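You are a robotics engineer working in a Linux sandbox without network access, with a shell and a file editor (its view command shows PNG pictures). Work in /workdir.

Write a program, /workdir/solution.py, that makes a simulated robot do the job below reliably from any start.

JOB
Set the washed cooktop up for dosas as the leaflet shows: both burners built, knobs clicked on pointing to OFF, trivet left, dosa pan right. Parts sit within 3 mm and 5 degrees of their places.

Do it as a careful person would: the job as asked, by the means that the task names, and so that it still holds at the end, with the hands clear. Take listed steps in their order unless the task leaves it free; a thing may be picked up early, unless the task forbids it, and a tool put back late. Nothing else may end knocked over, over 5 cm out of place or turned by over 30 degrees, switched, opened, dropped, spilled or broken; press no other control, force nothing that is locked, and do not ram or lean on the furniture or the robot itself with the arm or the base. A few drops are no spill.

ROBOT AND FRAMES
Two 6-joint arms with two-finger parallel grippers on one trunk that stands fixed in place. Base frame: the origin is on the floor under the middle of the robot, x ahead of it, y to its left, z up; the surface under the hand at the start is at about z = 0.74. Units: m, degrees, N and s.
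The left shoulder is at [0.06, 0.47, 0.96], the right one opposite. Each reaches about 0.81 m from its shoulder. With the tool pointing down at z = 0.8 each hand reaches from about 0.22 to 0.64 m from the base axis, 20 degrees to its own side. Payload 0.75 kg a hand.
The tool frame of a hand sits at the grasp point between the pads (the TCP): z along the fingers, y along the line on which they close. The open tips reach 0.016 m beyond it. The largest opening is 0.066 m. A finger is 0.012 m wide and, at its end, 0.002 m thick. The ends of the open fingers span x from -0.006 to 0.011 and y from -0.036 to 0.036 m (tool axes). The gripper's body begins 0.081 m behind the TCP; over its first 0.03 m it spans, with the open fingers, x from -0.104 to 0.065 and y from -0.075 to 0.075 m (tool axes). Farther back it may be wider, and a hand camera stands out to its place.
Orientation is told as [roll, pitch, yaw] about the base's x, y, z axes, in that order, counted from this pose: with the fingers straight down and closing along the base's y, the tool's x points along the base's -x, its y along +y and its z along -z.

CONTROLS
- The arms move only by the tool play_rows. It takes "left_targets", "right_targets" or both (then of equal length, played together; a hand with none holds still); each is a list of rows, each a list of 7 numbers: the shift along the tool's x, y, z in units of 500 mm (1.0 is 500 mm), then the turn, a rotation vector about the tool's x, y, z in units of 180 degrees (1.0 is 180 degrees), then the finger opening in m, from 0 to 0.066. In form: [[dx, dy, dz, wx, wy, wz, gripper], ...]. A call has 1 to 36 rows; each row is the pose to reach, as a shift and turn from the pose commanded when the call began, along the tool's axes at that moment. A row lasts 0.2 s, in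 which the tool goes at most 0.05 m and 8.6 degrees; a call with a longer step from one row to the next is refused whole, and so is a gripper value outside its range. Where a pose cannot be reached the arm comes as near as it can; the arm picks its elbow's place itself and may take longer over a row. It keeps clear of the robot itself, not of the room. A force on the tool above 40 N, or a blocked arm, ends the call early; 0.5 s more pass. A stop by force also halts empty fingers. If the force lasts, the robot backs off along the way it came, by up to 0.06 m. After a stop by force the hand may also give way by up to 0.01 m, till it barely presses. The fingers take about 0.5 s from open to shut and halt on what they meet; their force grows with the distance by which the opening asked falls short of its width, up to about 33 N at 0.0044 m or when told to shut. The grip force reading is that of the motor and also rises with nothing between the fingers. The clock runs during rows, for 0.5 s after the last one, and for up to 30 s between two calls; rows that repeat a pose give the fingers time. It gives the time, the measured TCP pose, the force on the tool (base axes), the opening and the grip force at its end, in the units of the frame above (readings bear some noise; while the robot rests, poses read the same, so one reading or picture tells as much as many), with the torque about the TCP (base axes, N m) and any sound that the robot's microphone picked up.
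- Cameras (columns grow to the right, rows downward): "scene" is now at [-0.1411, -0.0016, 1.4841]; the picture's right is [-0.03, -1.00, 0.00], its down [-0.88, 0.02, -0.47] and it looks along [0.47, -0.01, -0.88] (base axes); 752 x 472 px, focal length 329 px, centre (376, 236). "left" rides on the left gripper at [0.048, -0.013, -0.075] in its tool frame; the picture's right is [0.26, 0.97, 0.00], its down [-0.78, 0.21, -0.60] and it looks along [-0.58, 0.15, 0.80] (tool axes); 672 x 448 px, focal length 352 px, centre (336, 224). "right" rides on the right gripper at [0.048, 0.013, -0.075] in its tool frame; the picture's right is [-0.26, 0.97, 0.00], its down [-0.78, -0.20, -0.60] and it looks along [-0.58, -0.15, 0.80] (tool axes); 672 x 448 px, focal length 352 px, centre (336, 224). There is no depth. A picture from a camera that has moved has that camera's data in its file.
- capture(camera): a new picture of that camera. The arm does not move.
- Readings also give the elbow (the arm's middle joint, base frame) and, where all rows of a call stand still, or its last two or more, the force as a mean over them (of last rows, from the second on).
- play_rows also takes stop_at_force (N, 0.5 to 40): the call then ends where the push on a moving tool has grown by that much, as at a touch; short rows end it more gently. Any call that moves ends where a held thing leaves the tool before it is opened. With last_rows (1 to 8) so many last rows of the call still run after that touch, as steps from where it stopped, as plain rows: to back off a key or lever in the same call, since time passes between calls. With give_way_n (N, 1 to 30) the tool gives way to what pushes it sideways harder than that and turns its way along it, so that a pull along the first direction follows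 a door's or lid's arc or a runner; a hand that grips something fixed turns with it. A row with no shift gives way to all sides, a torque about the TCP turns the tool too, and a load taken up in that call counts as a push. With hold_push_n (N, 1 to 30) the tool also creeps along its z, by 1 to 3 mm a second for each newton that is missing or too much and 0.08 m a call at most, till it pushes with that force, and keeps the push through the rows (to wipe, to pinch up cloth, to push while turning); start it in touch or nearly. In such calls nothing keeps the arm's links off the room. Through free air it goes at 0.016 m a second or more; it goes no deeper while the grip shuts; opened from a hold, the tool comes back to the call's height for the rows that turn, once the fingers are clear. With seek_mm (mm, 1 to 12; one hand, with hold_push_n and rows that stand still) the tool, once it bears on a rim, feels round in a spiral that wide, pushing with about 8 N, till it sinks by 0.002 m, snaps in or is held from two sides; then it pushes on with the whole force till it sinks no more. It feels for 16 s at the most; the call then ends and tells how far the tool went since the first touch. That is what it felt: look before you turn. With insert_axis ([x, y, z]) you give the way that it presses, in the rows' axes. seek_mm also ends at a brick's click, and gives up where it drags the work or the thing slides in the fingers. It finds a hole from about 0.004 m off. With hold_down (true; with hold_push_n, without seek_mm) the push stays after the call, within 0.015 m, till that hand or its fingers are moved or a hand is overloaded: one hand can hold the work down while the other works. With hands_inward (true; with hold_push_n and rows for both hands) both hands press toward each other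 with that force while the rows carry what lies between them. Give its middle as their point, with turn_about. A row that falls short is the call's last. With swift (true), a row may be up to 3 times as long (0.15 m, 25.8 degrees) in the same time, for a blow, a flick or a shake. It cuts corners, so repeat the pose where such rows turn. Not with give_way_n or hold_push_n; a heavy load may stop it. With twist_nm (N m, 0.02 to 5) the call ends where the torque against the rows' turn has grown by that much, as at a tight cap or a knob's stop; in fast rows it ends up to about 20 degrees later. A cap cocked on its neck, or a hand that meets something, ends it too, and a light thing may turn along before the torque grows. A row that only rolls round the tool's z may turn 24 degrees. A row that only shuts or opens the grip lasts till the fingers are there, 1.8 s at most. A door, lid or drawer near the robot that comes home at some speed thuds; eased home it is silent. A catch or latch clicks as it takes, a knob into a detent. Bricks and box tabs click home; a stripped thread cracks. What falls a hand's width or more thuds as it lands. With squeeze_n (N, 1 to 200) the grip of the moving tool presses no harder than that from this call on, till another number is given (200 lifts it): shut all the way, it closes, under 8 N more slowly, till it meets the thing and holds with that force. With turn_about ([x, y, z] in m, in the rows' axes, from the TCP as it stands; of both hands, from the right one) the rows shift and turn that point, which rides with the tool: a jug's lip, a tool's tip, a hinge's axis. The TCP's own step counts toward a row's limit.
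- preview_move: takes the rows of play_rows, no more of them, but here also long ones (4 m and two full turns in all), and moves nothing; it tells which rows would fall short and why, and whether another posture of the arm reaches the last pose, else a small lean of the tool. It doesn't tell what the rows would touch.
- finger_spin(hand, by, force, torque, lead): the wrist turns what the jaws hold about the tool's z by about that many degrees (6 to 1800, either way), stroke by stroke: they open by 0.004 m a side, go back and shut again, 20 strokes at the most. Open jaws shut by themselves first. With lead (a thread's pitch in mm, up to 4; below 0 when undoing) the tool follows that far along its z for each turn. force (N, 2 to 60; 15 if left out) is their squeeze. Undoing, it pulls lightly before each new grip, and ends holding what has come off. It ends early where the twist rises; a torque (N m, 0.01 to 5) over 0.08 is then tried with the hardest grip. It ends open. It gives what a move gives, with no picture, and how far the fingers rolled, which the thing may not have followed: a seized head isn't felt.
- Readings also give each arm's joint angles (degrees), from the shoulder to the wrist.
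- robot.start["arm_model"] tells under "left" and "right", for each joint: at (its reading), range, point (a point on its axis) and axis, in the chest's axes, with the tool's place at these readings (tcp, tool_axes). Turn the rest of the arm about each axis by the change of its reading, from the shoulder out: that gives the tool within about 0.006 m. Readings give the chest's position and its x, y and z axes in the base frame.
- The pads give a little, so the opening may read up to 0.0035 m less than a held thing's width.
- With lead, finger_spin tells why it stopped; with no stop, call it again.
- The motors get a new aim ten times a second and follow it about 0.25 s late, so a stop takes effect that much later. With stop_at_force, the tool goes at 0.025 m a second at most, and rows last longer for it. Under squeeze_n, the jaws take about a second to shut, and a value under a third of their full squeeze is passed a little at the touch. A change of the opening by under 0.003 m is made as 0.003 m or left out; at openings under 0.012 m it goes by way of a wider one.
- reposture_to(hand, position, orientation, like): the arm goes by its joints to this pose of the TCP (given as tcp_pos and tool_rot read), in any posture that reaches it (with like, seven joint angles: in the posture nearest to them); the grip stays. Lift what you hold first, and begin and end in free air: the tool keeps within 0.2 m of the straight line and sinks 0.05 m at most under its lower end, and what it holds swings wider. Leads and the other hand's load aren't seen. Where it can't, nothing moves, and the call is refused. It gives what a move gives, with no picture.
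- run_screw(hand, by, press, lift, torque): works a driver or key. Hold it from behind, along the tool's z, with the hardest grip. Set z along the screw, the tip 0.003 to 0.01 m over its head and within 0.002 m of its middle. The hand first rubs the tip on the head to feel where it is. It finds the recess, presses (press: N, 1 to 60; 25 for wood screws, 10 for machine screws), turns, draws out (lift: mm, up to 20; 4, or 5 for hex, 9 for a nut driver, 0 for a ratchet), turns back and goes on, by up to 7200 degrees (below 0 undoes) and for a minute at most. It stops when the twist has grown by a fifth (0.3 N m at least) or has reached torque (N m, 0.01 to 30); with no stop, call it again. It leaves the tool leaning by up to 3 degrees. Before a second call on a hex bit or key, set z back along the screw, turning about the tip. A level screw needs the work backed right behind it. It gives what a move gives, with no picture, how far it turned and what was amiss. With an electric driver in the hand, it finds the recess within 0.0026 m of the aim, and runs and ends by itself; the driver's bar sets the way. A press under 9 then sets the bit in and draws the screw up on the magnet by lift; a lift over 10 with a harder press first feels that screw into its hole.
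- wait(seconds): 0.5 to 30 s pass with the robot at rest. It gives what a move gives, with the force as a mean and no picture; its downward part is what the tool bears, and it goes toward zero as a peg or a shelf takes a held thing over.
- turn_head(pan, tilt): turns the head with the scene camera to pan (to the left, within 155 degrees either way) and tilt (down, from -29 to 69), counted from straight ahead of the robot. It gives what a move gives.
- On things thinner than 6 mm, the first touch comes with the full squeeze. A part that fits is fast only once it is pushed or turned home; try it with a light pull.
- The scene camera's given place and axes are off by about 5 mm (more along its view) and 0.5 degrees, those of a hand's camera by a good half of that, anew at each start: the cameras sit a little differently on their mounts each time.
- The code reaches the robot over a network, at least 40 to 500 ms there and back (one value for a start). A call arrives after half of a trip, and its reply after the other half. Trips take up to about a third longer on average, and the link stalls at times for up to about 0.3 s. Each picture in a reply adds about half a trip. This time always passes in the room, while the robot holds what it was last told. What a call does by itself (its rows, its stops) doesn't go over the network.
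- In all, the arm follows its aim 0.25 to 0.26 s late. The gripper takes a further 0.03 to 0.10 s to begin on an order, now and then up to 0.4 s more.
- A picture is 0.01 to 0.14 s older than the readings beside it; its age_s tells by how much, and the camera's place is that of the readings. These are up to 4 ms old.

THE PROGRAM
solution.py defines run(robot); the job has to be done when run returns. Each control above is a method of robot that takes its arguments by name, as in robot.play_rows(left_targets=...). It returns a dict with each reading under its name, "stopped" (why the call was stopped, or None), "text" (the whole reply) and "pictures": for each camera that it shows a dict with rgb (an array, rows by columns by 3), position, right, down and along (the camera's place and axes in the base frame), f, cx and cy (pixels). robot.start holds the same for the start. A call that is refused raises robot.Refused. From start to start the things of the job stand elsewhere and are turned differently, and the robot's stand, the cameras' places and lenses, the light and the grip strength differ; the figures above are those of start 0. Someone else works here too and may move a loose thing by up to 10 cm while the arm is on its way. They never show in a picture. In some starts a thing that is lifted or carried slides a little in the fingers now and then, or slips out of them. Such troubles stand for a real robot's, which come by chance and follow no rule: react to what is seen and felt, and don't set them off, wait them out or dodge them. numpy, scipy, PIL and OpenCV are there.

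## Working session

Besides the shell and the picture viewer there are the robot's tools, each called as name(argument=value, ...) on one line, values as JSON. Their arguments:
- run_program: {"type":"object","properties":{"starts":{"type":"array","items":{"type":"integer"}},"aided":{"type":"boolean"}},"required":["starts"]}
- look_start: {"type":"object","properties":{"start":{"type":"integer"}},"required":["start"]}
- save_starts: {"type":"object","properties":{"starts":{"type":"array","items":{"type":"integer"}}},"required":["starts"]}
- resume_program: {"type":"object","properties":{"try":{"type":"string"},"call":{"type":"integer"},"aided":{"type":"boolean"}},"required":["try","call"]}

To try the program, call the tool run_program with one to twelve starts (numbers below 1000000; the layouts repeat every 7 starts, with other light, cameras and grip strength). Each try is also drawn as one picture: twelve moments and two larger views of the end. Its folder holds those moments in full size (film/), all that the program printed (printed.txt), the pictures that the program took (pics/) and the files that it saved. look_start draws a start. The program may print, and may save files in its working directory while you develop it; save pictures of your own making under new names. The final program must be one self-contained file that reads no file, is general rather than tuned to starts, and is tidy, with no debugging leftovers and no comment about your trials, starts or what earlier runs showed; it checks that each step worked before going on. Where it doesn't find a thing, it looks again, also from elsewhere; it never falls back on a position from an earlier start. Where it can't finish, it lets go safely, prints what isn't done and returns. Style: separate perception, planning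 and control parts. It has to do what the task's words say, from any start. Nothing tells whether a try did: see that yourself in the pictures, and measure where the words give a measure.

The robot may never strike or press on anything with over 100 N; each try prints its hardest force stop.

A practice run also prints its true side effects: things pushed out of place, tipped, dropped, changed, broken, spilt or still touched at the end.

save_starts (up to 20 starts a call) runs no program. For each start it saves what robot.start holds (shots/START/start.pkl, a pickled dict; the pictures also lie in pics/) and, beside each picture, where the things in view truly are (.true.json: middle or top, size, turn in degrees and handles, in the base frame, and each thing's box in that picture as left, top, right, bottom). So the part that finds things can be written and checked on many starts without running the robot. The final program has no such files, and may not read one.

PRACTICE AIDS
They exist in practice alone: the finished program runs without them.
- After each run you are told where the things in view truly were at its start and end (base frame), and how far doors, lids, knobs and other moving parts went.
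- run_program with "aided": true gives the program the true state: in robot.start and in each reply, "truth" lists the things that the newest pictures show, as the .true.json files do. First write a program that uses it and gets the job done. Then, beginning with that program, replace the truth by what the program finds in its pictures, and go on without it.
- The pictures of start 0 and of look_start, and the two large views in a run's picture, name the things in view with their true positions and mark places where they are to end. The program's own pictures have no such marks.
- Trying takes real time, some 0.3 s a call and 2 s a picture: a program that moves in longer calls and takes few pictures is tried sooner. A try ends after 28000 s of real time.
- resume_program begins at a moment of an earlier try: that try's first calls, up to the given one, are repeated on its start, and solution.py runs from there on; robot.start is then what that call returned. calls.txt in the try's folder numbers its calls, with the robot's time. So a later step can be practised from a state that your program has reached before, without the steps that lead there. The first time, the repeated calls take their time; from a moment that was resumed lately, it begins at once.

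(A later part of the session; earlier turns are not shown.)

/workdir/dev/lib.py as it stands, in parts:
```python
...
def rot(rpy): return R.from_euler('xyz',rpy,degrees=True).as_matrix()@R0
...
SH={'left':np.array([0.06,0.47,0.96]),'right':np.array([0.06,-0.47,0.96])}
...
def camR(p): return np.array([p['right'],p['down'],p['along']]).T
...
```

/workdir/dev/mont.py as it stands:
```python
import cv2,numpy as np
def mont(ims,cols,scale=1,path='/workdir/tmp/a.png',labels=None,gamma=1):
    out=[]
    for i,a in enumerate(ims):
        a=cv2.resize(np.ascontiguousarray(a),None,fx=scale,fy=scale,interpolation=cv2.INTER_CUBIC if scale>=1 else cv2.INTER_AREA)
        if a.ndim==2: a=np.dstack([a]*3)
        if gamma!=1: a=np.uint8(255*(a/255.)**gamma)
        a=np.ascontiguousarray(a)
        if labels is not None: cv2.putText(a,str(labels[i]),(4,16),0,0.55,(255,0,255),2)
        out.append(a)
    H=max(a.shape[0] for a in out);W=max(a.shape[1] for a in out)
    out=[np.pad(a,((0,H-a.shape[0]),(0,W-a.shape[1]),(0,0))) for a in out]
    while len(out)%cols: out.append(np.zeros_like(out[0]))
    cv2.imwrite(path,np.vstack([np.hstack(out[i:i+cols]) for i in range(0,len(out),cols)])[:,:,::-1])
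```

View /workdir/tmp/a.png

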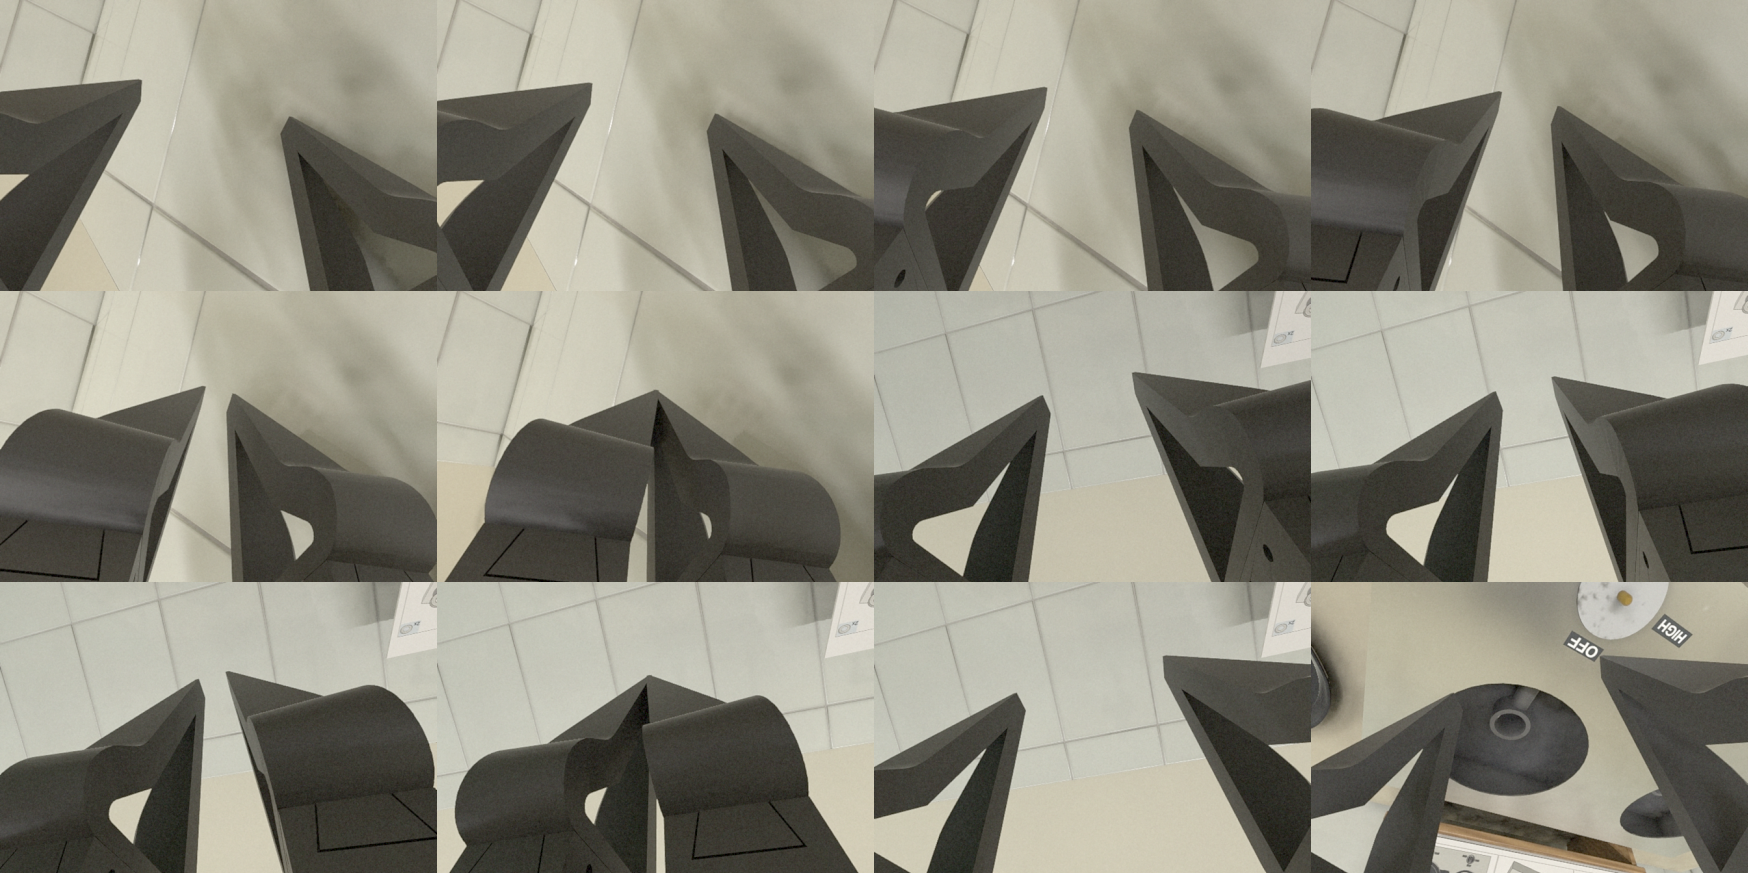

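```bash
cd /workdir
python3 -c "
import sys; sys.path.insert(0,'dev')
from lib import *; from mont import *
L=pickle.load(open('runs/007_start0/log.pkl','rb'))
ims=[(r['pictures'][k['camera']]['rgb'],r.get('left_finger_gap')) for n,k,r in L if n=='capture']
print([r['left_finger_gap'] for n,k,r in L[5:19] if n=='play_rows'], L[6][2].keys())
o=[]
for i in (1,3,5,6):
    a=np.uint8(255*(ims[i][0]/255.)**0.5)
    a=cv2.resize(a,None,fx=1.45,fy=1.45,interpolation=cv2.INTER_CUBIC)
    for x in range(0,672,50):
        for y in range(0,448,50): cv2.circle(a,(int(x*1.45),int(y*1.45)),2,(255,0,0) if x%100==0 and y%100==0 else (0,0,255),-1)
    o.append(a)
mont(o,2,1)
"
```

```text
[0.0659, 0.055, 0.0402, 0.025, 0.0121, 0.0, 0.0659] dict_keys(['stopped', 'text', 'time_s', 'left_tcp_pos', 'left_tool_rot', 'left_contact_force', 'left_mean force', 'left_wrist_torque', 'left_finger_gap', 'left_gripper_force', 'left_joint angles', 'left_elbow', 'right_tcp_pos', 'right_tool_rot', 'right_contact_force', 'right_mean force', 'right_wrist_torque', 'right_finger_gap', 'right_gripper_force', 'right_joint angles', 'right_elbow', "left joints allow a turn about the tool's z of", 'chest position', 'chest axes', 'head pan, tilt', 'pictures'])
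```

View /workdir/tmp/a.png

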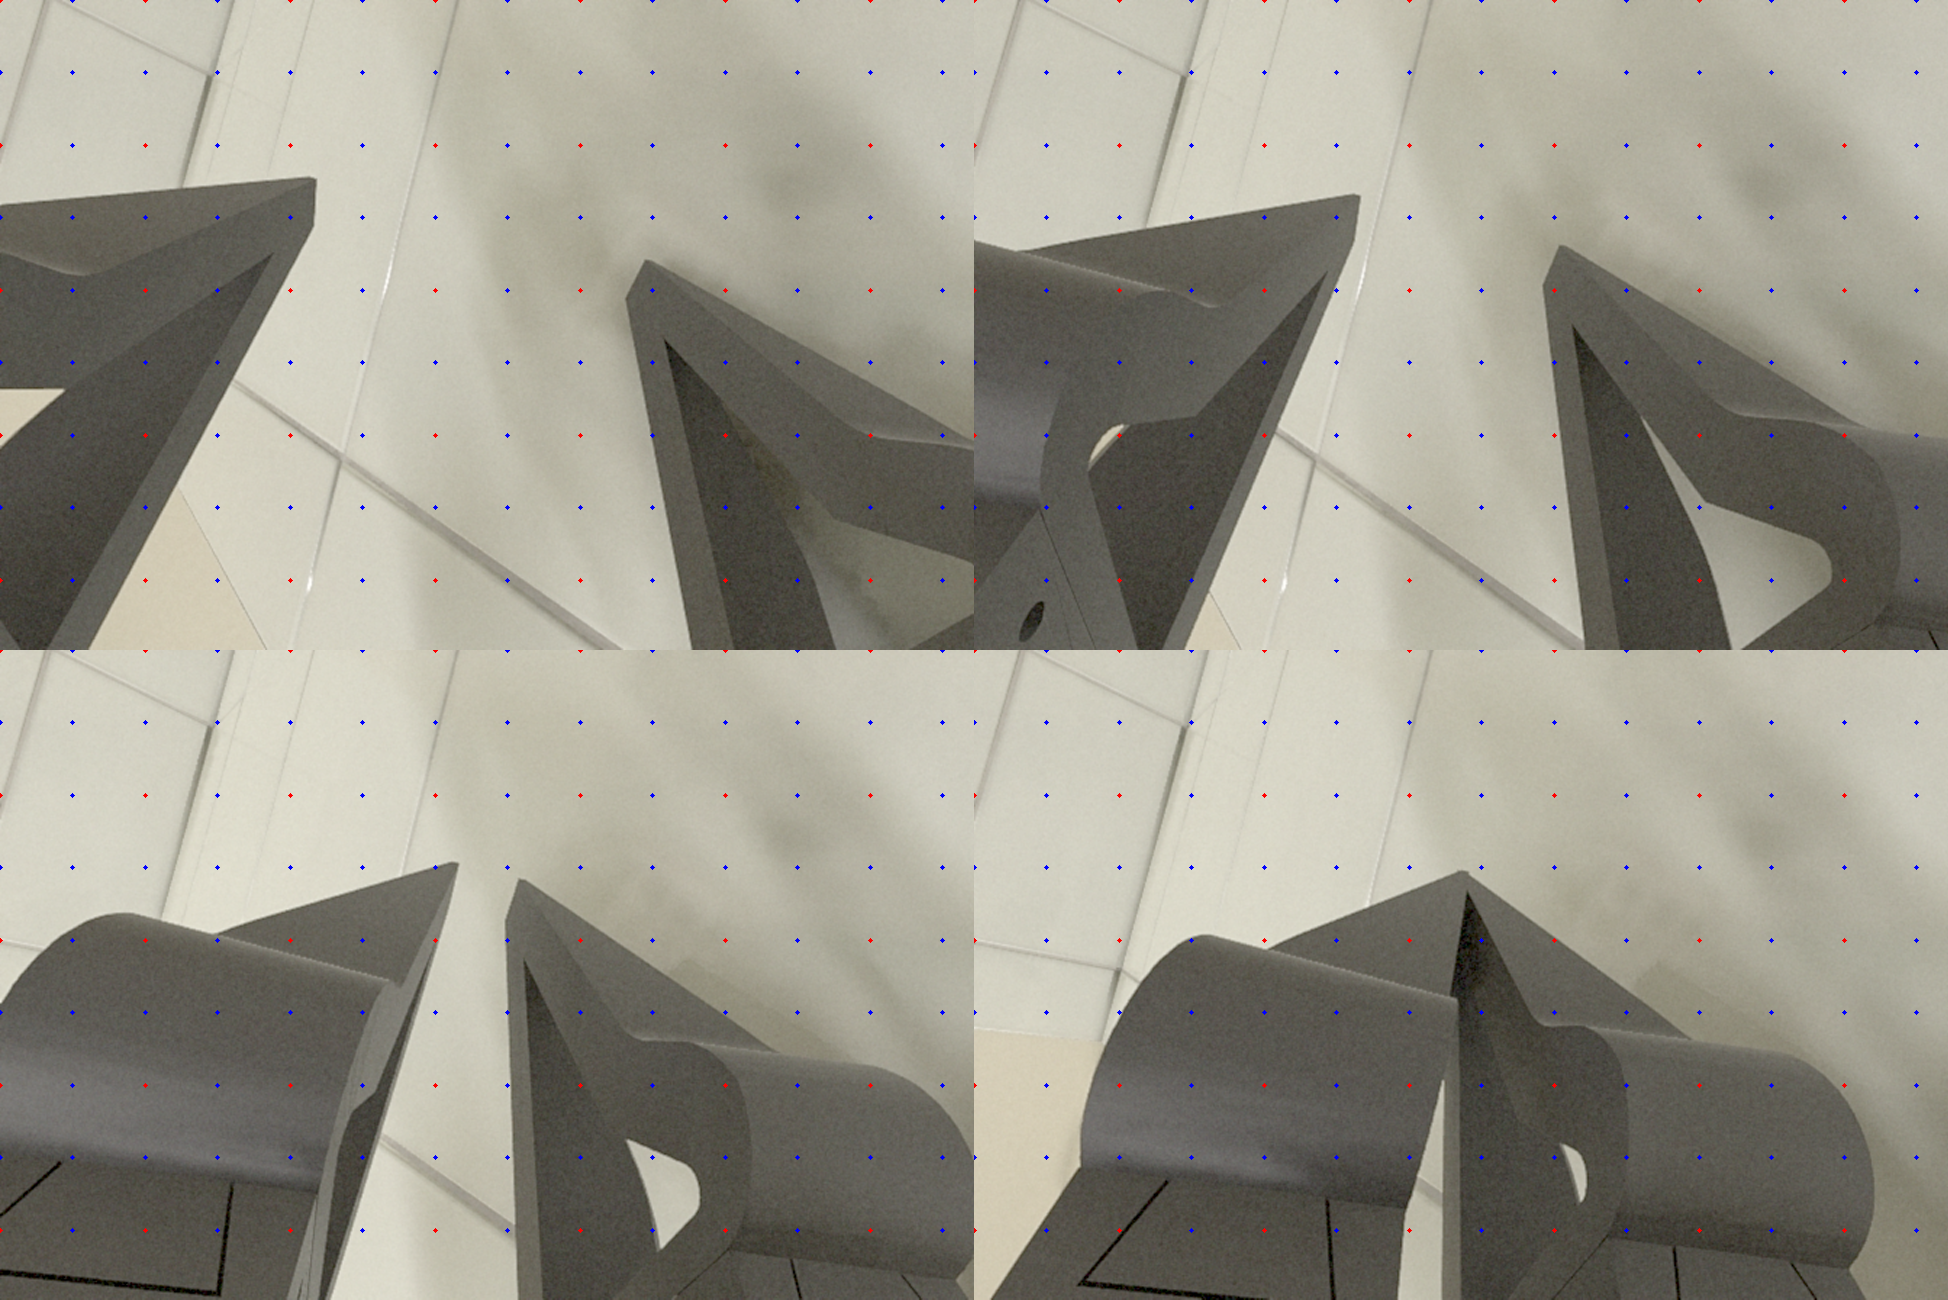

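```bash
cd /workdir; cat > tmp/fing0.py <<'EOF'
import sys; sys.path.insert(0,'dev')
from lib import *
from scipy.optimize import least_squares
np.set_printoptions(suppress=True,linewidth=200,precision=4)
Cs=[]
for i in range(14):
    d=pickle.load(open(f'shots/{i}/start.pkl','rb'))
    for h in SH:
        p=d['pictures'][h]; M=rot(d[h+'_tool_rot']); Cs.append(np.r_[M.T@(p['position']-d[h+'_tcp_pos']),(M.T@camR(p)).T.ravel()])
Cs=np.array(Cs); print(Cs[0::2].mean(0)); print(Cs[1::2].mean(0))
m=Cs[0::2].mean(0); c=m[:3]; C=m[3:].reshape(3,3).T; print(R.from_matrix(C).as_euler('ZYZ',degrees=True),R.from_matrix(C).as_rotvec(), R.from_matrix(Cs[1::2].mean(0)[3:].reshape(3,3).T).as_euler('ZYZ',degrees=True))
def pr(X,g,s,dc):
    q=(np.array([X[0],s*(g/2+X[1]),X[2]])-c-dc)@C; return 1.45*(np.array([336,224])+352.5*q[:2]/q[2])
P={'A':[(.066,-1,316,180),(.066,1,646,261),(.040,-1,386,196),(.04,1,586,245),(.012,-1,458,213),(.012,1,519,229)],
'B':[(.066,-1,314,227),(.066,1,626,298),(.04,-1,380,242),(.04,1,569,287),(.012,1,505,270)],
'apex':[(.066,-1,273,253),(.066,1,665,339),(.04,-1,353,271),(.04,1,599,324),(.012,1,524,309)],
'notch':[(.066,-1,80,275),(.066,1,880,437),(.04,-1,245,306),(.04,1,765,414),(.012,1,640,389),(0,1,572,375)],
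'bumpin':[(.012,-1,388,331),(0,-1,482,349),(.04,-1,170,292)],
'bumpout':[(.012,-1,130,263),(0,-1,232,285),(.012,1,880,417),(0,1,810,404)],
'bumpend':[(0,-1,107,517),(0,1,876,618),(.012,1,955,628)],
}
def f(x):
    r=[]
    for i,k in enumerate(P):
        for g,s,u,v in P[k]: r+=list(pr(x[3+3*i:6+3*i],g,s,x[:3])-(u,v))
    return np.r_[r,(x[3:6]-(.006,0,.016))*1e4,x[7]*1e4]
o=least_squares(f,np.r_[0,0,0,np.tile([.01,0,0.],len(P))]); print(o.x[:3],np.abs(o.fun).max())
for i,k in enumerate(P): print(k,o.x[3+3*i:6+3*i])
dc=o.x[:3]
def line(P0,obs,z):
    def f(x):
        r=[]
        for g,s,u,v in obs:
            a=pr(P0,g,s,dc);b=pr([x[0],x[1],z],g,s,dc);d=(b-a)/np.linalg.norm(b-a); r.append(d[0]*(v-a[1])-d[1]*(u-a[0]))
        return r
    o=least_squares(f,[0.,0.]); print(o.x,z,o.fun)
line(o.x[6:9],[(.066,-1,93,649),(.066,1,692,649),(.04,-1,192,649),(.04,1,612,649)],-0.04)
line(o.x[3:6]+[0,.0015,0],[(.066,-1,0,205),(.066,1,974,438),(.04,-1,45,251),(.04,1,886,425),(.012,-1,215,284),(.012,1,775,400)],-0.03)
EOF
python3 tmp/fing0.py
```

```text
[ 0.0484 -0.0127 -0.0744  0.2555  0.9668 -0.0004 -0.7761  0.2049 -0.5964 -0.5765  0.1527  0.8027]
[ 0.0484  0.0127 -0.0744 -0.2562  0.9666 -0.0002 -0.776  -0.2058 -0.5962 -0.5763 -0.1526  0.8028]
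[165.1665  36.6129 -89.9613] [-0.5437 -0.4181  1.2649] [-165.1685   36.597   -89.9851]
[-0.0009  0.0014 -0.0009] 7.6277679530851685
A [0.006 0.    0.016]
B [-0.0038 -0.0001  0.016 ]
apex [ 0.      0.0017 -0.0022]
notch [ 0.0188  0.0046 -0.0403]
bumpin [ 0.0257  0.0062 -0.0482]
bumpout [ 0.0238  0.0244 -0.0441]
bumpend [ 0.0176  0.0252 -0.0589]
[-0.0278  0.0073] -0.04 [-10.3402  -4.5073   6.2737  -2.2023]
[0.0159 0.0206] -0.03 [-1.4319 -1.7994 -0.876   0.6462  0.7567 -0.5669]
```

```bash
cd /workdir; cat > dev/p0_geometry.py <<'EOF'
from dataclasses import dataclass, field

import cv2
import numpy as np
from scipy.spatial.transform import Rotation

# ======================================================================================
# Geometry: poses are 4 x 4 matrices, lengths are in m, named angles in degrees.
# ======================================================================================

MM = 0.001
DEG = np.pi / 180
UP = np.array([0.0, 0.0, 1.0])
FINGERS_DOWN = np.diag([-1.0, 1.0, -1.0])


def turn(vector):
    return cv2.Rodrigues(np.asarray(vector, float))[0]


def turn_vector(matrix):
    return Rotation.from_matrix(matrix).as_rotvec()


def rot_x(angle):
    return turn([angle * DEG, 0, 0])


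def rot_y(angle):
    return turn([0, angle * DEG, 0])


def rot_z(angle):
    return turn([0, 0, angle * DEG])


def pose(position=(0, 0, 0), rotation=None):
    matrix = np.eye(4)
    matrix[:3, 3] = position
    if rotation is not None:
        matrix[:3, :3] = rotation
    return matrix


def flat_pose(x, y, z, yaw=0.0):
    return pose((x, y, z), rot_z(yaw))


def inverse(matrix):
    return pose(-matrix[:3, :3].T @ matrix[:3, 3], matrix[:3, :3].T)


def apply(matrix, points):
    return np.asarray(points) @ matrix[:3, :3].T + matrix[:3, 3]


def shifted(matrix, shift):
    return pose(matrix[:3, 3] + shift, matrix[:3, :3])


def nudge(delta):
    """The pose of a small shift delta[:3] and turn delta[3:]."""
    return pose(delta[:3], turn(delta[3:]))


def difference(first, second):
    """The nudge that leads from the first pose to the second, in the first one's axes."""
    step = inverse(first) @ second
    return np.r_[step[:3, 3], turn_vector(step[:3, :3])]


def yaw_of(matrix):
    return np.arctan2(matrix[1, 0] - matrix[0, 1], matrix[0, 0] + matrix[1, 1]) / DEG


def lean_of(matrix):
    return np.arccos(np.clip(matrix[2, 2], -1, 1)) / DEG


def wrap(angle, period=360.0):
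    return (angle + period / 2) % period - period / 2


def norm(vector):
    return float(np.linalg.norm(vector))


def unit(vectors):
    return vectors / np.maximum(np.linalg.norm(vectors, axis=-1, keepdims=True), 1e-12)


def spread(shift_mm, turn_deg):
    """Covariance of a nudge from its standard deviations (one or three values each)."""
    return np.diag(np.r_[np.broadcast_to(shift_mm, 3) * MM, np.broadcast_to(turn_deg, 3) * DEG] ** 2)


def carry_spread(covariance, frame):
    """The covariance of a nudge of `frame`, as a nudge of the frame in which `frame` is given."""
    axes = frame[:3, :3]
    adjoint = np.block([[axes, np.cross(frame[:3, 3], axes.T).T], [np.zeros((3, 3)), axes]])
    return adjoint @ covariance @ adjoint.T
EOF
cat > dev/p1_edges.py <<'EOF'
from p0_geometry import *  #dev

# ======================================================================================
# Perception 1: fitting the outline of a known shape to the edges in a picture.
# ======================================================================================

GREY, YELLOW = 0, 1
DIRECTIONS = 16


@dataclass
class Outline:
    """Edge points of a shape. `sign` is +1 where the picture is brighter on the `out` side,
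    -1 where it is darker there and 0 where it may be either."""
    points: np.ndarray
    tangent: np.ndarray
    out: np.ndarray
    sign: np.ndarray
    channel: np.ndarray
    weight: np.ndarray

    @staticmethod
    def of(points, tangent, out, sign, channel=GREY, weight=1.0):
        count = len(points)
        return Outline(points, np.broadcast_to(tangent, (count, 3)), np.broadcast_to(out, (count, 3)),
                       np.full(count, sign), np.full(count, channel), np.full(count, weight))

    @staticmethod
    def join(outlines):
        return Outline(*(np.concatenate(column) for column in zip(*(vars(o).values() for o in outlines))))

    def __getitem__(self, keep):
        return Outline(*(column[keep] for column in vars(self).values()))

    def __len__(self):
        return len(self.points)

    def moved(self, frame):
        axes = frame[:3, :3].T
        return Outline(apply(frame, self.points), self.tangent @ axes, self.out @ axes,
                       self.sign, self.channel, self.weight)


class Picture:
    """A camera picture; `blocked` marks the pixels that the robot itself covers."""

    def __init__(self, data):
        self.rgb = np.asarray(data["rgb"])
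        self.focal = float(data["f"])
        self.centre = np.array([data["cx"] - 0.5, data["cy"] - 0.5])
        left, _, right = np.linalg.svd(np.array([data["right"], data["down"], data["along"]], float).T)
        self.camera = pose(data["position"], left @ right)
        self.height, self.width = self.rgb.shape[:2]
        self.blocked = np.zeros((self.height, self.width), np.uint8)
        colour = self.rgb.astype(np.float32)
        grey = cv2.GaussianBlur(colour @ np.float32([0.33, 0.45, 0.22]), (0, 0), 0.7)
        self.white = float(np.percentile(grey[::4, ::4], 90))
        smooth = cv2.GaussianBlur(colour, (0, 0), 0.9)
        yellow = 200 * (smooth[..., 0] - smooth[..., 2]) / (smooth[..., 0] + smooth[..., 2] + 40)
        self.channels = [grey * np.float32(200 / self.white), yellow]
        self.scales = [cv2.GaussianBlur(self.channels[GREY], (0, 0), 2) * 0.035 + 1.2, np.full_like(yellow, 5.0)]
        self._maps = {}

    def project(self, points):
        """Pixels of points that are given in the camera's frame."""
        return self.centre + self.focal * points[..., :2] / np.maximum(points[..., 2:], 1e-3)

    def rays(self, pixels):
        plane = (np.asarray(pixels, float) - self.centre) / self.focal
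        return np.concatenate([plane, np.ones_like(plane[..., :1])], -1)

    def sample(self, image, pixels):
        flat = np.float32(pixels).reshape(len(pixels), -1, 2)
        values = cv2.remap(image, flat[..., 0], flat[..., 1], cv2.INTER_LINEAR, borderMode=cv2.BORDER_REPLICATE)
        return values.reshape(pixels.shape[:-1])

    def shows(self, pixels, mask=None, border=3):
        column, row = np.rint(np.clip(pixels, -1, 9999)).astype(int).T
        inside = (column >= border) & (column < self.width - border) & (row >= border) & (row < self.height - border)
        mask = self.blocked if mask is None else mask
        return inside & (mask[np.clip(row, 0, self.height - 1), np.clip(column, 0, self.width - 1)] == 0)

    def edge_maps(self, channel, radius):
        """For each direction, how well an edge that faces that way shows within `radius` pixels;
        the second half of the stack is for edges of either sign."""
        if (channel, 0) not in self._maps:
            image = cv2.GaussianBlur(self.channels[channel], (0, 0), 0.7)
            across, down = (cv2.Sobel(image, cv2.CV_32F, *axis, scale=1 / 8) for axis in ((1, 0), (0, 1)))
            size = np.hypot(across, down) + 1e-6
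            strength = size ** 2 / (size ** 2 + self.scales[channel] ** 2)
            maps = []
            for angle in np.arange(DIRECTIONS) * 2 * np.pi / DIRECTIONS:
                facing = (across * np.float32(np.cos(angle)) + down * np.float32(np.sin(angle))) / size
                maps.append(np.uint8(255 * strength * np.clip((facing - 0.82) / 0.14, 0, 1)))
            half = DIRECTIONS // 2
            self._maps[channel, 0] = maps + [np.maximum(maps[i], maps[i + half]) for i in range(half)]
        if (channel, radius) not in self._maps:
            kernel = cv2.getStructuringElement(cv2.MORPH_ELLIPSE, (2 * radius + 1,) * 2)
            self._maps[channel, radius] = np.array([cv2.dilate(m, kernel) for m in self._maps[channel, 0]])
        return self._maps[channel, radius]


@dataclass
class Fit:
    """A shape's pose in the camera's frame, with the share of its outline that was found there."""
    pose: np.ndarray
    covariance: np.ndarray
    support: float = 0.0
    length: float = 0.0
    surprise: float = 0.0

    @property
    def merit(self):
        return self.support - 0.004 * self.surprise ** 2


class Trace:
    """An outline as it falls on the picture: pixels, normals, and their change with a nudge."""

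    def __init__(self, picture, outline, placed, mask, step=2.5):
        points = apply(placed, outline.points)
        pixels = picture.project(points)
        keep = (points[:, 2] > 0.02) & picture.shows(pixels, mask)
        outline, points, pixels = outline[keep], points[keep], pixels[keep]
        depth = points[:, 2]
        slope = np.zeros((len(points), 2, 3))
        slope[:, 0, 0] = slope[:, 1, 1] = 1
        slope[:, :, 2] = -points[:, :2] / depth[:, None]
        slope = (slope * (picture.focal / depth)[:, None, None]) @ placed[:3, :3]
        along = np.einsum("nij,nj->ni", slope, outline.tangent)
        normal = unit(np.c_[along[:, 1], -along[:, 0]])
        normal *= np.where(np.einsum("ni,nij,nj->n", normal, slope, outline.out) < 0, -1, 1)[:, None]
        self.outline, self.pixels, self.normal = outline, pixels, normal
        self.weight = outline.weight * np.minimum(np.linalg.norm(along, axis=1) / step, 1.0)
        self.motion = np.concatenate([slope, np.cross(outline.points[:, None], slope)], axis=2)
        self.across = np.einsum("ni,nij->nj", normal, self.motion)


def nearest_edges(picture, trace, reach):
    """For each point: the offset along its normal to the likeliest edge, and how clear that edge is."""
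    offsets = np.arange(-np.ceil(reach) - 2, np.ceil(reach) + 2.1, 0.5)
    along = trace.normal[:, ::-1] * [1, -1]
    pixels = (trace.pixels[:, None, None] + offsets[None, :, None, None] * trace.normal[:, None, None]
              + np.array([-1.2, 0, 1.2])[None, None, :, None] * along[:, None, None])
    slope = np.zeros((len(pixels), len(offsets) - 2))
    for channel in np.unique(trace.outline.channel):
        these = trace.outline.channel == channel
        profile = picture.sample(picture.channels[channel], pixels[these]).mean(2)
        scale = picture.sample(picture.scales[channel], trace.pixels[these][:, None])
        slope[these] = (profile[:, 2:] - profile[:, :-2]) / scale
    sign = trace.outline.sign[:, None]
    slope = np.where(sign == 0, np.abs(slope), np.maximum(slope * sign, 0))
    slope = cv2.GaussianBlur(slope, (5, 1), 0.9)
    before, middle, after = slope[:, :-2], slope[:, 1:-1], slope[:, 2:]
    place = offsets[2:-2] + 0.25 * (after - before) / np.maximum(2 * middle - before - after, 1e-6)
    clear = np.where((middle >= before) & (middle > after), middle ** 2 / (middle ** 2 + 1), 0)
    best = np.argmax(clear * middle ** 0.25 * np.exp(-(place / reach) ** 2), axis=1)
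    rows = np.arange(len(best))
    return np.clip(place[rows, best], -2 * reach, 2 * reach), clear[rows, best]


def refine(picture, shape, start, expected, covariance, mask=None, reaches=(6, 4, 3, 2, 1.5, 1.5)):
    """Pulls the shape's outline from `start` onto the picture's edges, held by what was expected."""
    placed, stiffness = start, np.linalg.inv(covariance)
    for reach in reaches:
        trace = Trace(picture, shape.outline(inverse(placed)[:3, 3]), placed, mask)
        if len(trace.pixels) < 8:
            return Fit(expected, covariance)
        offset, clear = nearest_edges(picture, trace, reach)
        gone, step = difference(expected, placed), np.zeros(6)
        for _ in range(4):
            miss = offset - trace.across @ step
            weight = trace.weight * clear / (1 + (miss / (0.4 * reach)) ** 2) ** 2 / (0.5 * reach) ** 2
            information = (trace.across.T * weight) @ trace.across + stiffness
            step = np.linalg.solve(information, (trace.across.T * weight) @ offset - stiffness @ gone)
        placed = placed @ nudge(step)
    found = np.minimum(1.6 * clear, 1) * np.exp(-(miss / 1.2) ** 2)
    gone = difference(expected, placed)
    length = float(trace.weight.sum())
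    return Fit(placed, np.linalg.inv(information), float(found @ trace.weight) / (length + 5), length,
               float(np.sqrt(gone @ stiffness @ gone)))


def edge_score(picture, trace, pixels, radius):
    """How well the trace's points lie on edges, for each set of pixels in `pixels`."""
    sign = trace.outline.sign
    facing = trace.normal * np.where(sign < 0, -1, 1)[:, None]
    layer = np.rint(np.arctan2(facing[:, 1], facing[:, 0]) * DIRECTIONS / (2 * np.pi)).astype(int) % DIRECTIONS
    layer = np.where(sign == 0, DIRECTIONS + layer % (DIRECTIONS // 2), layer)
    column = np.clip(np.rint(pixels[..., 0]).astype(np.int32), 0, picture.width - 1)
    row = np.clip(np.rint(pixels[..., 1]).astype(np.int32), 0, picture.height - 1)
    score = np.zeros(len(pixels))
    for channel in np.unique(trace.outline.channel):
        these = trace.outline.channel == channel
        score += picture.edge_maps(channel, radius)[layer[these], row[:, these], column[:, these]] @ trace.weight[these]
    return score / (255 * trace.weight.sum())


def guesses(picture, shape, expected, covariance, mask, count):
    """The poses within the expected spread at which the outline matches best, on a coarse grid."""
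    trace = Trace(picture, shape.outline(inverse(expected)[:3, 3]), expected, mask)
    if len(trace.pixels) < 8:
        return [], 0
    few = np.linspace(0, len(trace.pixels) - 1, min(len(trace.pixels), 160)).astype(int)
    for name in ("outline", "pixels", "normal", "weight", "motion", "across"):
        setattr(trace, name, getattr(trace, name)[few])
    root = np.linalg.cholesky(covariance)
    share = np.sqrt(trace.weight / trace.weight.sum())[:, None]
    _, sizes, axes = np.linalg.svd(share * trace.across @ root, full_matrices=False)
    for radius in (2, 3, 4, 6, 8, 11):
        halves = np.floor(2.6 * sizes / radius + 0.4).astype(int)
        if np.prod(2.0 * halves + 1) < 16000:
            break
    grid = np.stack(np.meshgrid(*(np.arange(-h, h + 1) * radius / max(s, 1e-9) for h, s in zip(halves, sizes))), -1)
    grid = grid.reshape(-1, 6)
    grid = grid[np.linalg.norm(grid, axis=1) < 3.3]
    deltas = grid @ axes @ root.T
    pixels = np.float32(trace.pixels) + (np.float32(deltas) @ np.float32(trace.motion).reshape(-1, 6).T
                                         ).reshape(len(grid), -1, 2)
    score = edge_score(picture, trace, pixels, radius) - 0.006 * (grid ** 2).sum(1)
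    best = []
    for _ in range(count):
        index = np.argmax(score)
        if np.isfinite(score[index]):
            best.append(expected @ nudge(deltas[index]))
        score[np.linalg.norm((grid - grid[index]) * sizes, axis=1) < 1.8 * radius] = -np.inf
    return best, radius


def locate(picture, shape, expected, covariance, mask=None, count=4):
    """Finds the shape near its expected pose (camera frame); `covariance` is in the shape's axes."""
    starts, radius = guesses(picture, shape, expected, covariance, mask, count)
    reaches = [r for r in (14, 10, 7, 5, 3.5) if r <= 1.8 * radius] + [2.5, 2, 1.5, 1.5]
    fits = [refine(picture, shape, start, expected, covariance, mask, reaches) for start in starts]
    return max(fits, key=lambda fit: fit.merit, default=Fit(expected, covariance))


def circle(radius, height, sign, channel=GREY, weight=1.0, step=1.2 * MM, centre=(0, 0), arc=(0, 360)):
    count = int(np.clip(radius * (arc[1] - arc[0]) * DEG / step, 12, 300))
    angle = (arc[0] + (np.arange(count) + 0.5) * (arc[1] - arc[0]) / count) * DEG
    out = np.c_[np.cos(angle), np.sin(angle), 0 * angle]
    tangent = np.cross(UP, out) * radius * (arc[1] - arc[0]) * DEG / count
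    return Outline.of(out * radius + [*centre, height], tangent, out, sign, channel, weight)


def segment(first, last, out, sign, channel=GREY, weight=1.0, step=1.2 * MM, trim=0.6 * MM):
    first, last = np.asarray(first, float), np.asarray(last, float)
    length, along = norm(last - first) - 2 * trim, unit(last - first)
    count = max(1, int(round(length / step)))
    points = first + (trim + (np.arange(count)[:, None] + 0.5) * length / count) * along
    return Outline.of(points, along * length / count, out, sign, channel, weight)


def polygon(corners, sign, **options):
    """The sides of a level polygon whose corners run counter-clockwise."""
    corners = np.asarray(corners, float)
    return Outline.join([segment(a, b, np.cross(b - a, UP), sign, **options)
                         for a, b in zip(corners, np.roll(corners, -1, 0))])


def rectangle(x0, x1, y0, y1, height, sign, **options):
    return polygon([(x0, y0, height), (x1, y0, height), (x1, y1, height), (x0, y1, height)], sign, **options)


def flanks(lower, upper, eye, sign, channel=GREY, weight=1.0, centre=(0, 0)):
    """The two silhouette lines of an upright cone between two (radius, height) pairs."""
    slope = (lower[0] - upper[0]) / (upper[1] - lower[1])
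    towards = eye[:2] - centre
    cosine = (lower[0] + slope * (lower[1] - eye[2])) / max(norm(towards), 1e-6)
    lines = []
    for side in (-1, 1) if abs(cosine) < 0.98 else ():
        angle = np.arctan2(towards[1], towards[0]) + side * np.arccos(cosine)
        out = np.array([np.cos(angle), np.sin(angle), 0])
        ends = [out * radius + [*centre, height] for radius, height in (lower, upper)]
        lines.append(segment(*ends, out + slope * UP, sign, channel, weight, step=MM))
    return lines
EOF
cat > dev/viz.py <<'EOF'
from p1_edges import *
from mont import mont
def overlay(pic,items,scale=2,crop=None,gamma=0.7,showmask=True):
    "items: (shape,pose,mask)"
    a=np.uint8(255*(pic.rgb/255.)**gamma); a=cv2.resize(a,None,fx=scale,fy=scale,interpolation=cv2.INTER_CUBIC); allp=[]
    for shape,P,mask in items:
        m=pic.blocked if mask is None else mask
        if showmask:
            for c in cv2.findContours(m,cv2.RETR_LIST,cv2.CHAIN_APPROX_NONE)[0]: cv2.polylines(a,[np.int32((c+.5)*scale)],True,(0,120,255),1)
        t=Trace(pic,shape.outline(inverse(P)[:3,3]),P,mask)
        if len(t.pixels)==0: continue
        off,cl=nearest_edges(pic,t,1.5); allp.append(t.pixels)
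        for p,o,c in zip(t.pixels,off,cl):
            q=(p+.5)*scale-.5; cv2.circle(a,(int(round(q[0]*8)),int(round(q[1]*8))),6,(0,255,0) if abs(o)<1 and c>.3 else (255,0,0),-1,shift=3)
    if crop and allp:
        p=np.vstack(allp); c=(p.min(0)+p.max(0))/2; x0=int(np.clip(c[0]-crop[0]/2,0,pic.width-crop[0])*scale); y0=int(np.clip(c[1]-crop[1]/2,0,pic.height-crop[1])*scale)
        a=a[y0:y0+int(crop[1]*scale),x0:x0+int(crop[0]*scale)]
    return a
def bundle(obs,make,par,free,iters=6,reach=(4,3,2.5,2,1.5,1.5),verbose=True):
    "obs: dicts pic,pose,expected,cov,mask,(arg). make(par,obs)->shape with a point count independent of par. Refines par and poses."
    par=dict(par)
    for it,rc in enumerate(reach):
        Hs=np.eye(len(free))*1e4; gs=np.zeros(len(free)); sup=[]
        for o in obs:
            sh=make(par,o); f=refine(o['pic'],sh,o['pose'],o['expected'],o['cov'],o.get('mask'),[rc,rc]); o['pose']=f.pose; o['fit']=f; sup.append(f.support)
            eye=inverse(f.pose)[:3,3]; t=Trace(o['pic'],sh.outline(eye),f.pose,o.get('mask'))
            if len(t.pixels)<8: continue
            off,cl=nearest_edges(o['pic'],t,rc); w=t.weight*cl/(1+(off/(0.5*rc))**2)**2/0.75**2; J=[]
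            from scipy.spatial import cKDTree
            for k in free:
                q=dict(par); q[k]+=1e-4; t2=make(q,o).outline(eye); d,i=cKDTree(t2.points).query(t.outline.points)
                p2=o['pic'].project(apply(f.pose,t2.points[i])); J.append(np.where(d<3e-3,((p2-t.pixels)*t.normal).sum(1)/1e-4,0))
            J=np.array(J).T; A=t.across; S=np.linalg.inv(o['cov']); Hp=(A.T*w)@A+S; B=(J.T*w)@A; gp=(A.T*w)@off-S@difference(o['expected'],f.pose)
            Hs+=(J.T*w)@J-B@np.linalg.solve(Hp,B.T); gs+=(J.T*w)@off-B@np.linalg.solve(Hp,gp)
        d=np.linalg.solve(Hs,gs); sd=np.sqrt(np.diag(np.linalg.inv(Hs)))
        for k,x in zip(free,d): par[k]+=np.clip(x,-.002,.002)
        if verbose and it==len(reach)-1: print('sup %.2f'%np.mean(sup),' '.join(f'{k}={par[k]*1000:.2f}({s*1000:.2f})' for k,s in zip(free,sd)))
    return par
EOF
cat > tmp/fing1.py <<'EOF'
import sys; sys.path.insert(0,'dev')
import pickle
from viz import *
np.set_printoptions(suppress=True,linewidth=200,precision=2)
def mount(h):
    s=1 if h=='left' else -1
    return pose((0.0484,-0.0127*s,-0.0744),Rotation.from_euler('ZYZ',[165.167*s,36.6,-90],degrees=True).as_matrix())
class F:
    def __init__(s,p,g): s.p=p; s.g=g
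    def outline(s,eye):
        p=s.p; o=[]
        for k in (-1,1):
            P=lambda x,y,z:np.array([x,k*(s.g/2+y),z])
            if k*(eye[1])<s.g/2-0.004:
                o.append(segment(P(p['ax'],p['y0'],p['z']),P(p['bx'],p['y0'],p['z']),(0,0,1),1,step=.0006,weight=2))
                o.append(segment(P(p['bx'],p['y0'],p['z']),P(p['cx'],p['cy'],-.04),(-1,0,0),1))
            a=P(p['dx'],p['dy'],p['z']); b=P(p['ex'],p['ey'],-.03)
            o.append(segment(a,a+(b-a)*0.8,(0.5,k,0.5),1))
        return Outline.join(o)
par=dict(ax=.006,bx=-.004,y0=0,z=.016,cx=-.026,cy=.006,dx=.006,dy=.0015,ex=.0159,ey=.0206)
obs=[]
for i in range(14):
    d=pickle.load(open(f'shots/{i}/start.pkl','rb'))
    for h in ('left','right'): obs.append(dict(pic=Picture(d['pictures'][h]),g=d[h+'_finger_gap'],h=h,id=i))
for s in (0,8):
    L=pickle.load(open(f'runs/007_start{s}/log.pkl','rb'))
    c=[(k['camera'],r) for n,k,r in L if n=='capture']
    for h,r in c[1:6]+c[45:50]: obs.append(dict(pic=Picture(r['pictures'][h]),g=r[h+'_finger_gap'],h=h,id=s))
for o in obs:
    o['expected']=inverse(mount(o['h'])); o['cov']=carry_spread(spread(1.8,0.25),mount(o['h']))
    o['pose']=locate(o['pic'],F(par,o['g']),o['expected'],o['cov']).pose
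par=bundle(obs,lambda p,o:F(p,o['g']),par,[k for k in par if k!='z'],reach=(8,6,4,3,3,2,2,1.5,1.5))
for o in obs: print(o['id'],o['h'],o['g'],'%.2f'%o['fit'].support,difference(mount(o['h']),inverse(o['pose']))/np.r_[[MM]*3,[DEG]*3])
mont([overlay(o['pic'],[(F(par,o['g']),o['pose'],None)],1) for o in obs[4:7]+obs[30:33]],3)
EOF
python3 tmp/fing1.py
```

```text
Traceback (most recent call last):
  File "/workdir/tmp/fing1.py", line 28, in <module>
    for h,r in c[1:6]+c[45:50]: obs.append(dict(pic=Picture(r['pictures'][h]),g=r[h+'_finger_gap'],h=h,id=s))
                                                                                ~^^^^^^^^^^^^^^^^^
KeyError: 'left_finger_gap'
```

```bash
cd /workdir; python3 -c "
import pickle
L=pickle.load(open('runs/007_start0/log.pkl','rb')); print(L[7][0],L[7][2].keys(),L[7][2]['text'],{k:v for k,v in L[7][2]['pictures']['left'].items() if k!='rgb'})"
sed -i "s/c=\[(k\['camera'\],r) for n,k,r in L if n=='capture'\]/c=[(k['camera'],{**L[i-1][2],**r}) for i,(n,k,r) in enumerate(L) if n=='capture']/" tmp/fing1.py; python3 tmp/fing1.py
```

```text
capture dict_keys(['stopped', 'text', 'taken', 'pictures']) taken {'position': array([0.2818, 0.6449, 1.1553]), 'right': array([-0.6278,  0.7526, -0.1989]), 'down': array([-0.0522,  0.2143,  0.9754]), 'along': array([ 0.7767,  0.6226, -0.0953]), 'f': 352.5, 'cx': 336.0, 'cy': 224.0, 'age_s': 0.035}
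sup 0.85 ax=6.00(10.00) bx=-0.59(0.29) y0=-0.25(0.06) cx=-21.05(0.29) cy=5.51(0.06) dx=8.97(0.28) dy=2.54(0.19) ex=18.30(0.28) ey=22.54(0.24)
0 left 0.0659 0.95 [ 1.54 -0.97 -1.62 -0.01  0.12  0.1 ]
0 right 0.0659 0.90 [ 0.75  1.23 -1.51 -0.16 -0.09 -0.11]
1 left 0.066 0.93 [ 0.14  0.15  2.52 -0.15  0.07  0.18]
1 right 0.066 0.83 [-1.33  2.18  1.52 -0.06 -0.29  0.1 ]
2 left 0.0659 0.90 [ 3.25 -1.29 -3.65 -0.27  0.57 -0.12]
2 right 0.0659 0.83 [-0.67 -3.77  4.14  0.    0.08  0.07]
3 left 0.066 0.93 [-0.88  2.7  -5.7  -0.16  0.24 -0.44]
3 right 0.066 0.85 [ 1.02 -1.5   2.19 -0.42 -0.06 -0.12]
4 left 0.066 0.91 [-0.28  0.3  -2.05 -0.26  0.03 -0.17]
4 right 0.066 0.80 [-3.85 -0.06 -3.96 -0.07 -0.12  0.08]
5 left 0.066 0.88 [ 0.25  2.81  0.78 -0.18 -0.01 -0.07]
5 right 0.066 0.68 [-1.44 -1.73 -2.33 -0.07 -0.54 -0.18]
6 left 0.0661 0.25 [-3.44  2.43  1.16  0.04 -0.09 -0.1 ]
6 right 0.0661 0.88 [ 0.58 -0.67 -6.37  0.13 -0.02  0.17]
7 left 0.066 0.93 [ 1.41 -4.08  5.4  -0.04  0.02 -0.03]
7 right 0.066 0.71 [ 1.42  1.37 -2.18 -0.15 -0.01 -0.2 ]
8 left 0.0659 0.61 [ 0.83  2.62  6.   -0.01 -0.14  0.2 ]
8 right 0.0659 0.81 [ 0.33  0.5  -3.21  0.11  0.22  0.04]
9 left 0.0659 0.85 [-1.33  1.87 -3.9   0.05  0.28  0.1 ]
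9 right 0.0659 0.84 [ 1.45  0.74  1.34 -0.01  0.19  0.15]
10 left 0.066 0.90 [ 2.37 -2.74 -2.04 -0.16  0.19  0.29]
10 right 0.066 0.44 [-1.35 -1.17 -4.61 -0.06 -0.05 -0.06]
11 left 0.066 0.86 [ 1.7  -2.33  3.65  0.11  0.14  0.1 ]
11 right 0.066 0.80 [-0.13 -1.81 -5.31  0.08 -0.01 -0.02]
12 left 0.0659 0.84 [ 0.51 -0.22  4.41  0.01  0.09  0.05]
12 right 0.0659 0.84 [ 4.53 -1.99  3.03  0.04 -0.17  0.13]
13 left 0.0661 0.88 [ 1.16  2.23  2.91 -0.21 -0.02  0.04]
13 right 0.0661 0.87 [-0.42 -0.43 -3.46  0.12 -0.17  0.19]
0 left 0.0659 0.97 [ 1.6  -0.96 -1.61 -0.01  0.09  0.14]
0 left 0.055 0.97 [ 1.69 -0.87 -1.66  0.05  0.05  0.18]
0 left 0.0402 0.97 [ 1.67 -0.9  -1.9   0.03  0.06  0.17]
0 left 0.025 0.96 [ 1.47 -0.99 -1.35  0.08  0.14  0.12]
0 left 0.0121 0.96 [ 1.48 -0.99 -1.25  0.13  0.12  0.12]
0 right 0.0659 0.97 [ 0.79  1.19 -1.43 -0.15 -0.11 -0.12]
0 right 0.055 0.97 [ 0.78  1.18 -1.46 -0.15 -0.11 -0.13]
0 right 0.0402 0.97 [ 0.75  1.25 -1.72 -0.12 -0.1  -0.13]
0 right 0.025 0.96 [ 0.79  1.12 -0.89 -0.05 -0.11 -0.13]
0 right 0.0121 0.95 [ 0.8   1.11 -0.83 -0.02 -0.1  -0.13]
8 left 0.0659 0.65 [ 0.79  2.62  6.14  0.03 -0.13  0.24]
8 left 0.055 0.65 [ 0.75  2.72  5.63  0.04 -0.16  0.27]
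8 left 0.04 0.66 [ 0.79  2.84  5.02  0.07 -0.29  0.35]
8 left 0.025 0.95 [-1.22  1.6   7.84  0.07  0.24 -0.28]
8 left 0.0122 0.92 [-1.16  2.4   4.91  0.1   0.22 -0.24]
8 right 0.0659 0.97 [ 0.31  0.47 -3.16  0.11  0.23  0.04]
8 right 0.055 0.97 [ 0.28  0.47 -3.22  0.12  0.24  0.04]
8 right 0.04 0.97 [ 0.27  0.43 -2.95  0.15  0.24  0.03]
8 right 0.025 0.96 [ 0.39  0.27 -2.46  0.15  0.17  0.03]
8 right 0.0122 0.95 [ 0.38  0.26 -2.6   0.16  0.16  0.03]
```

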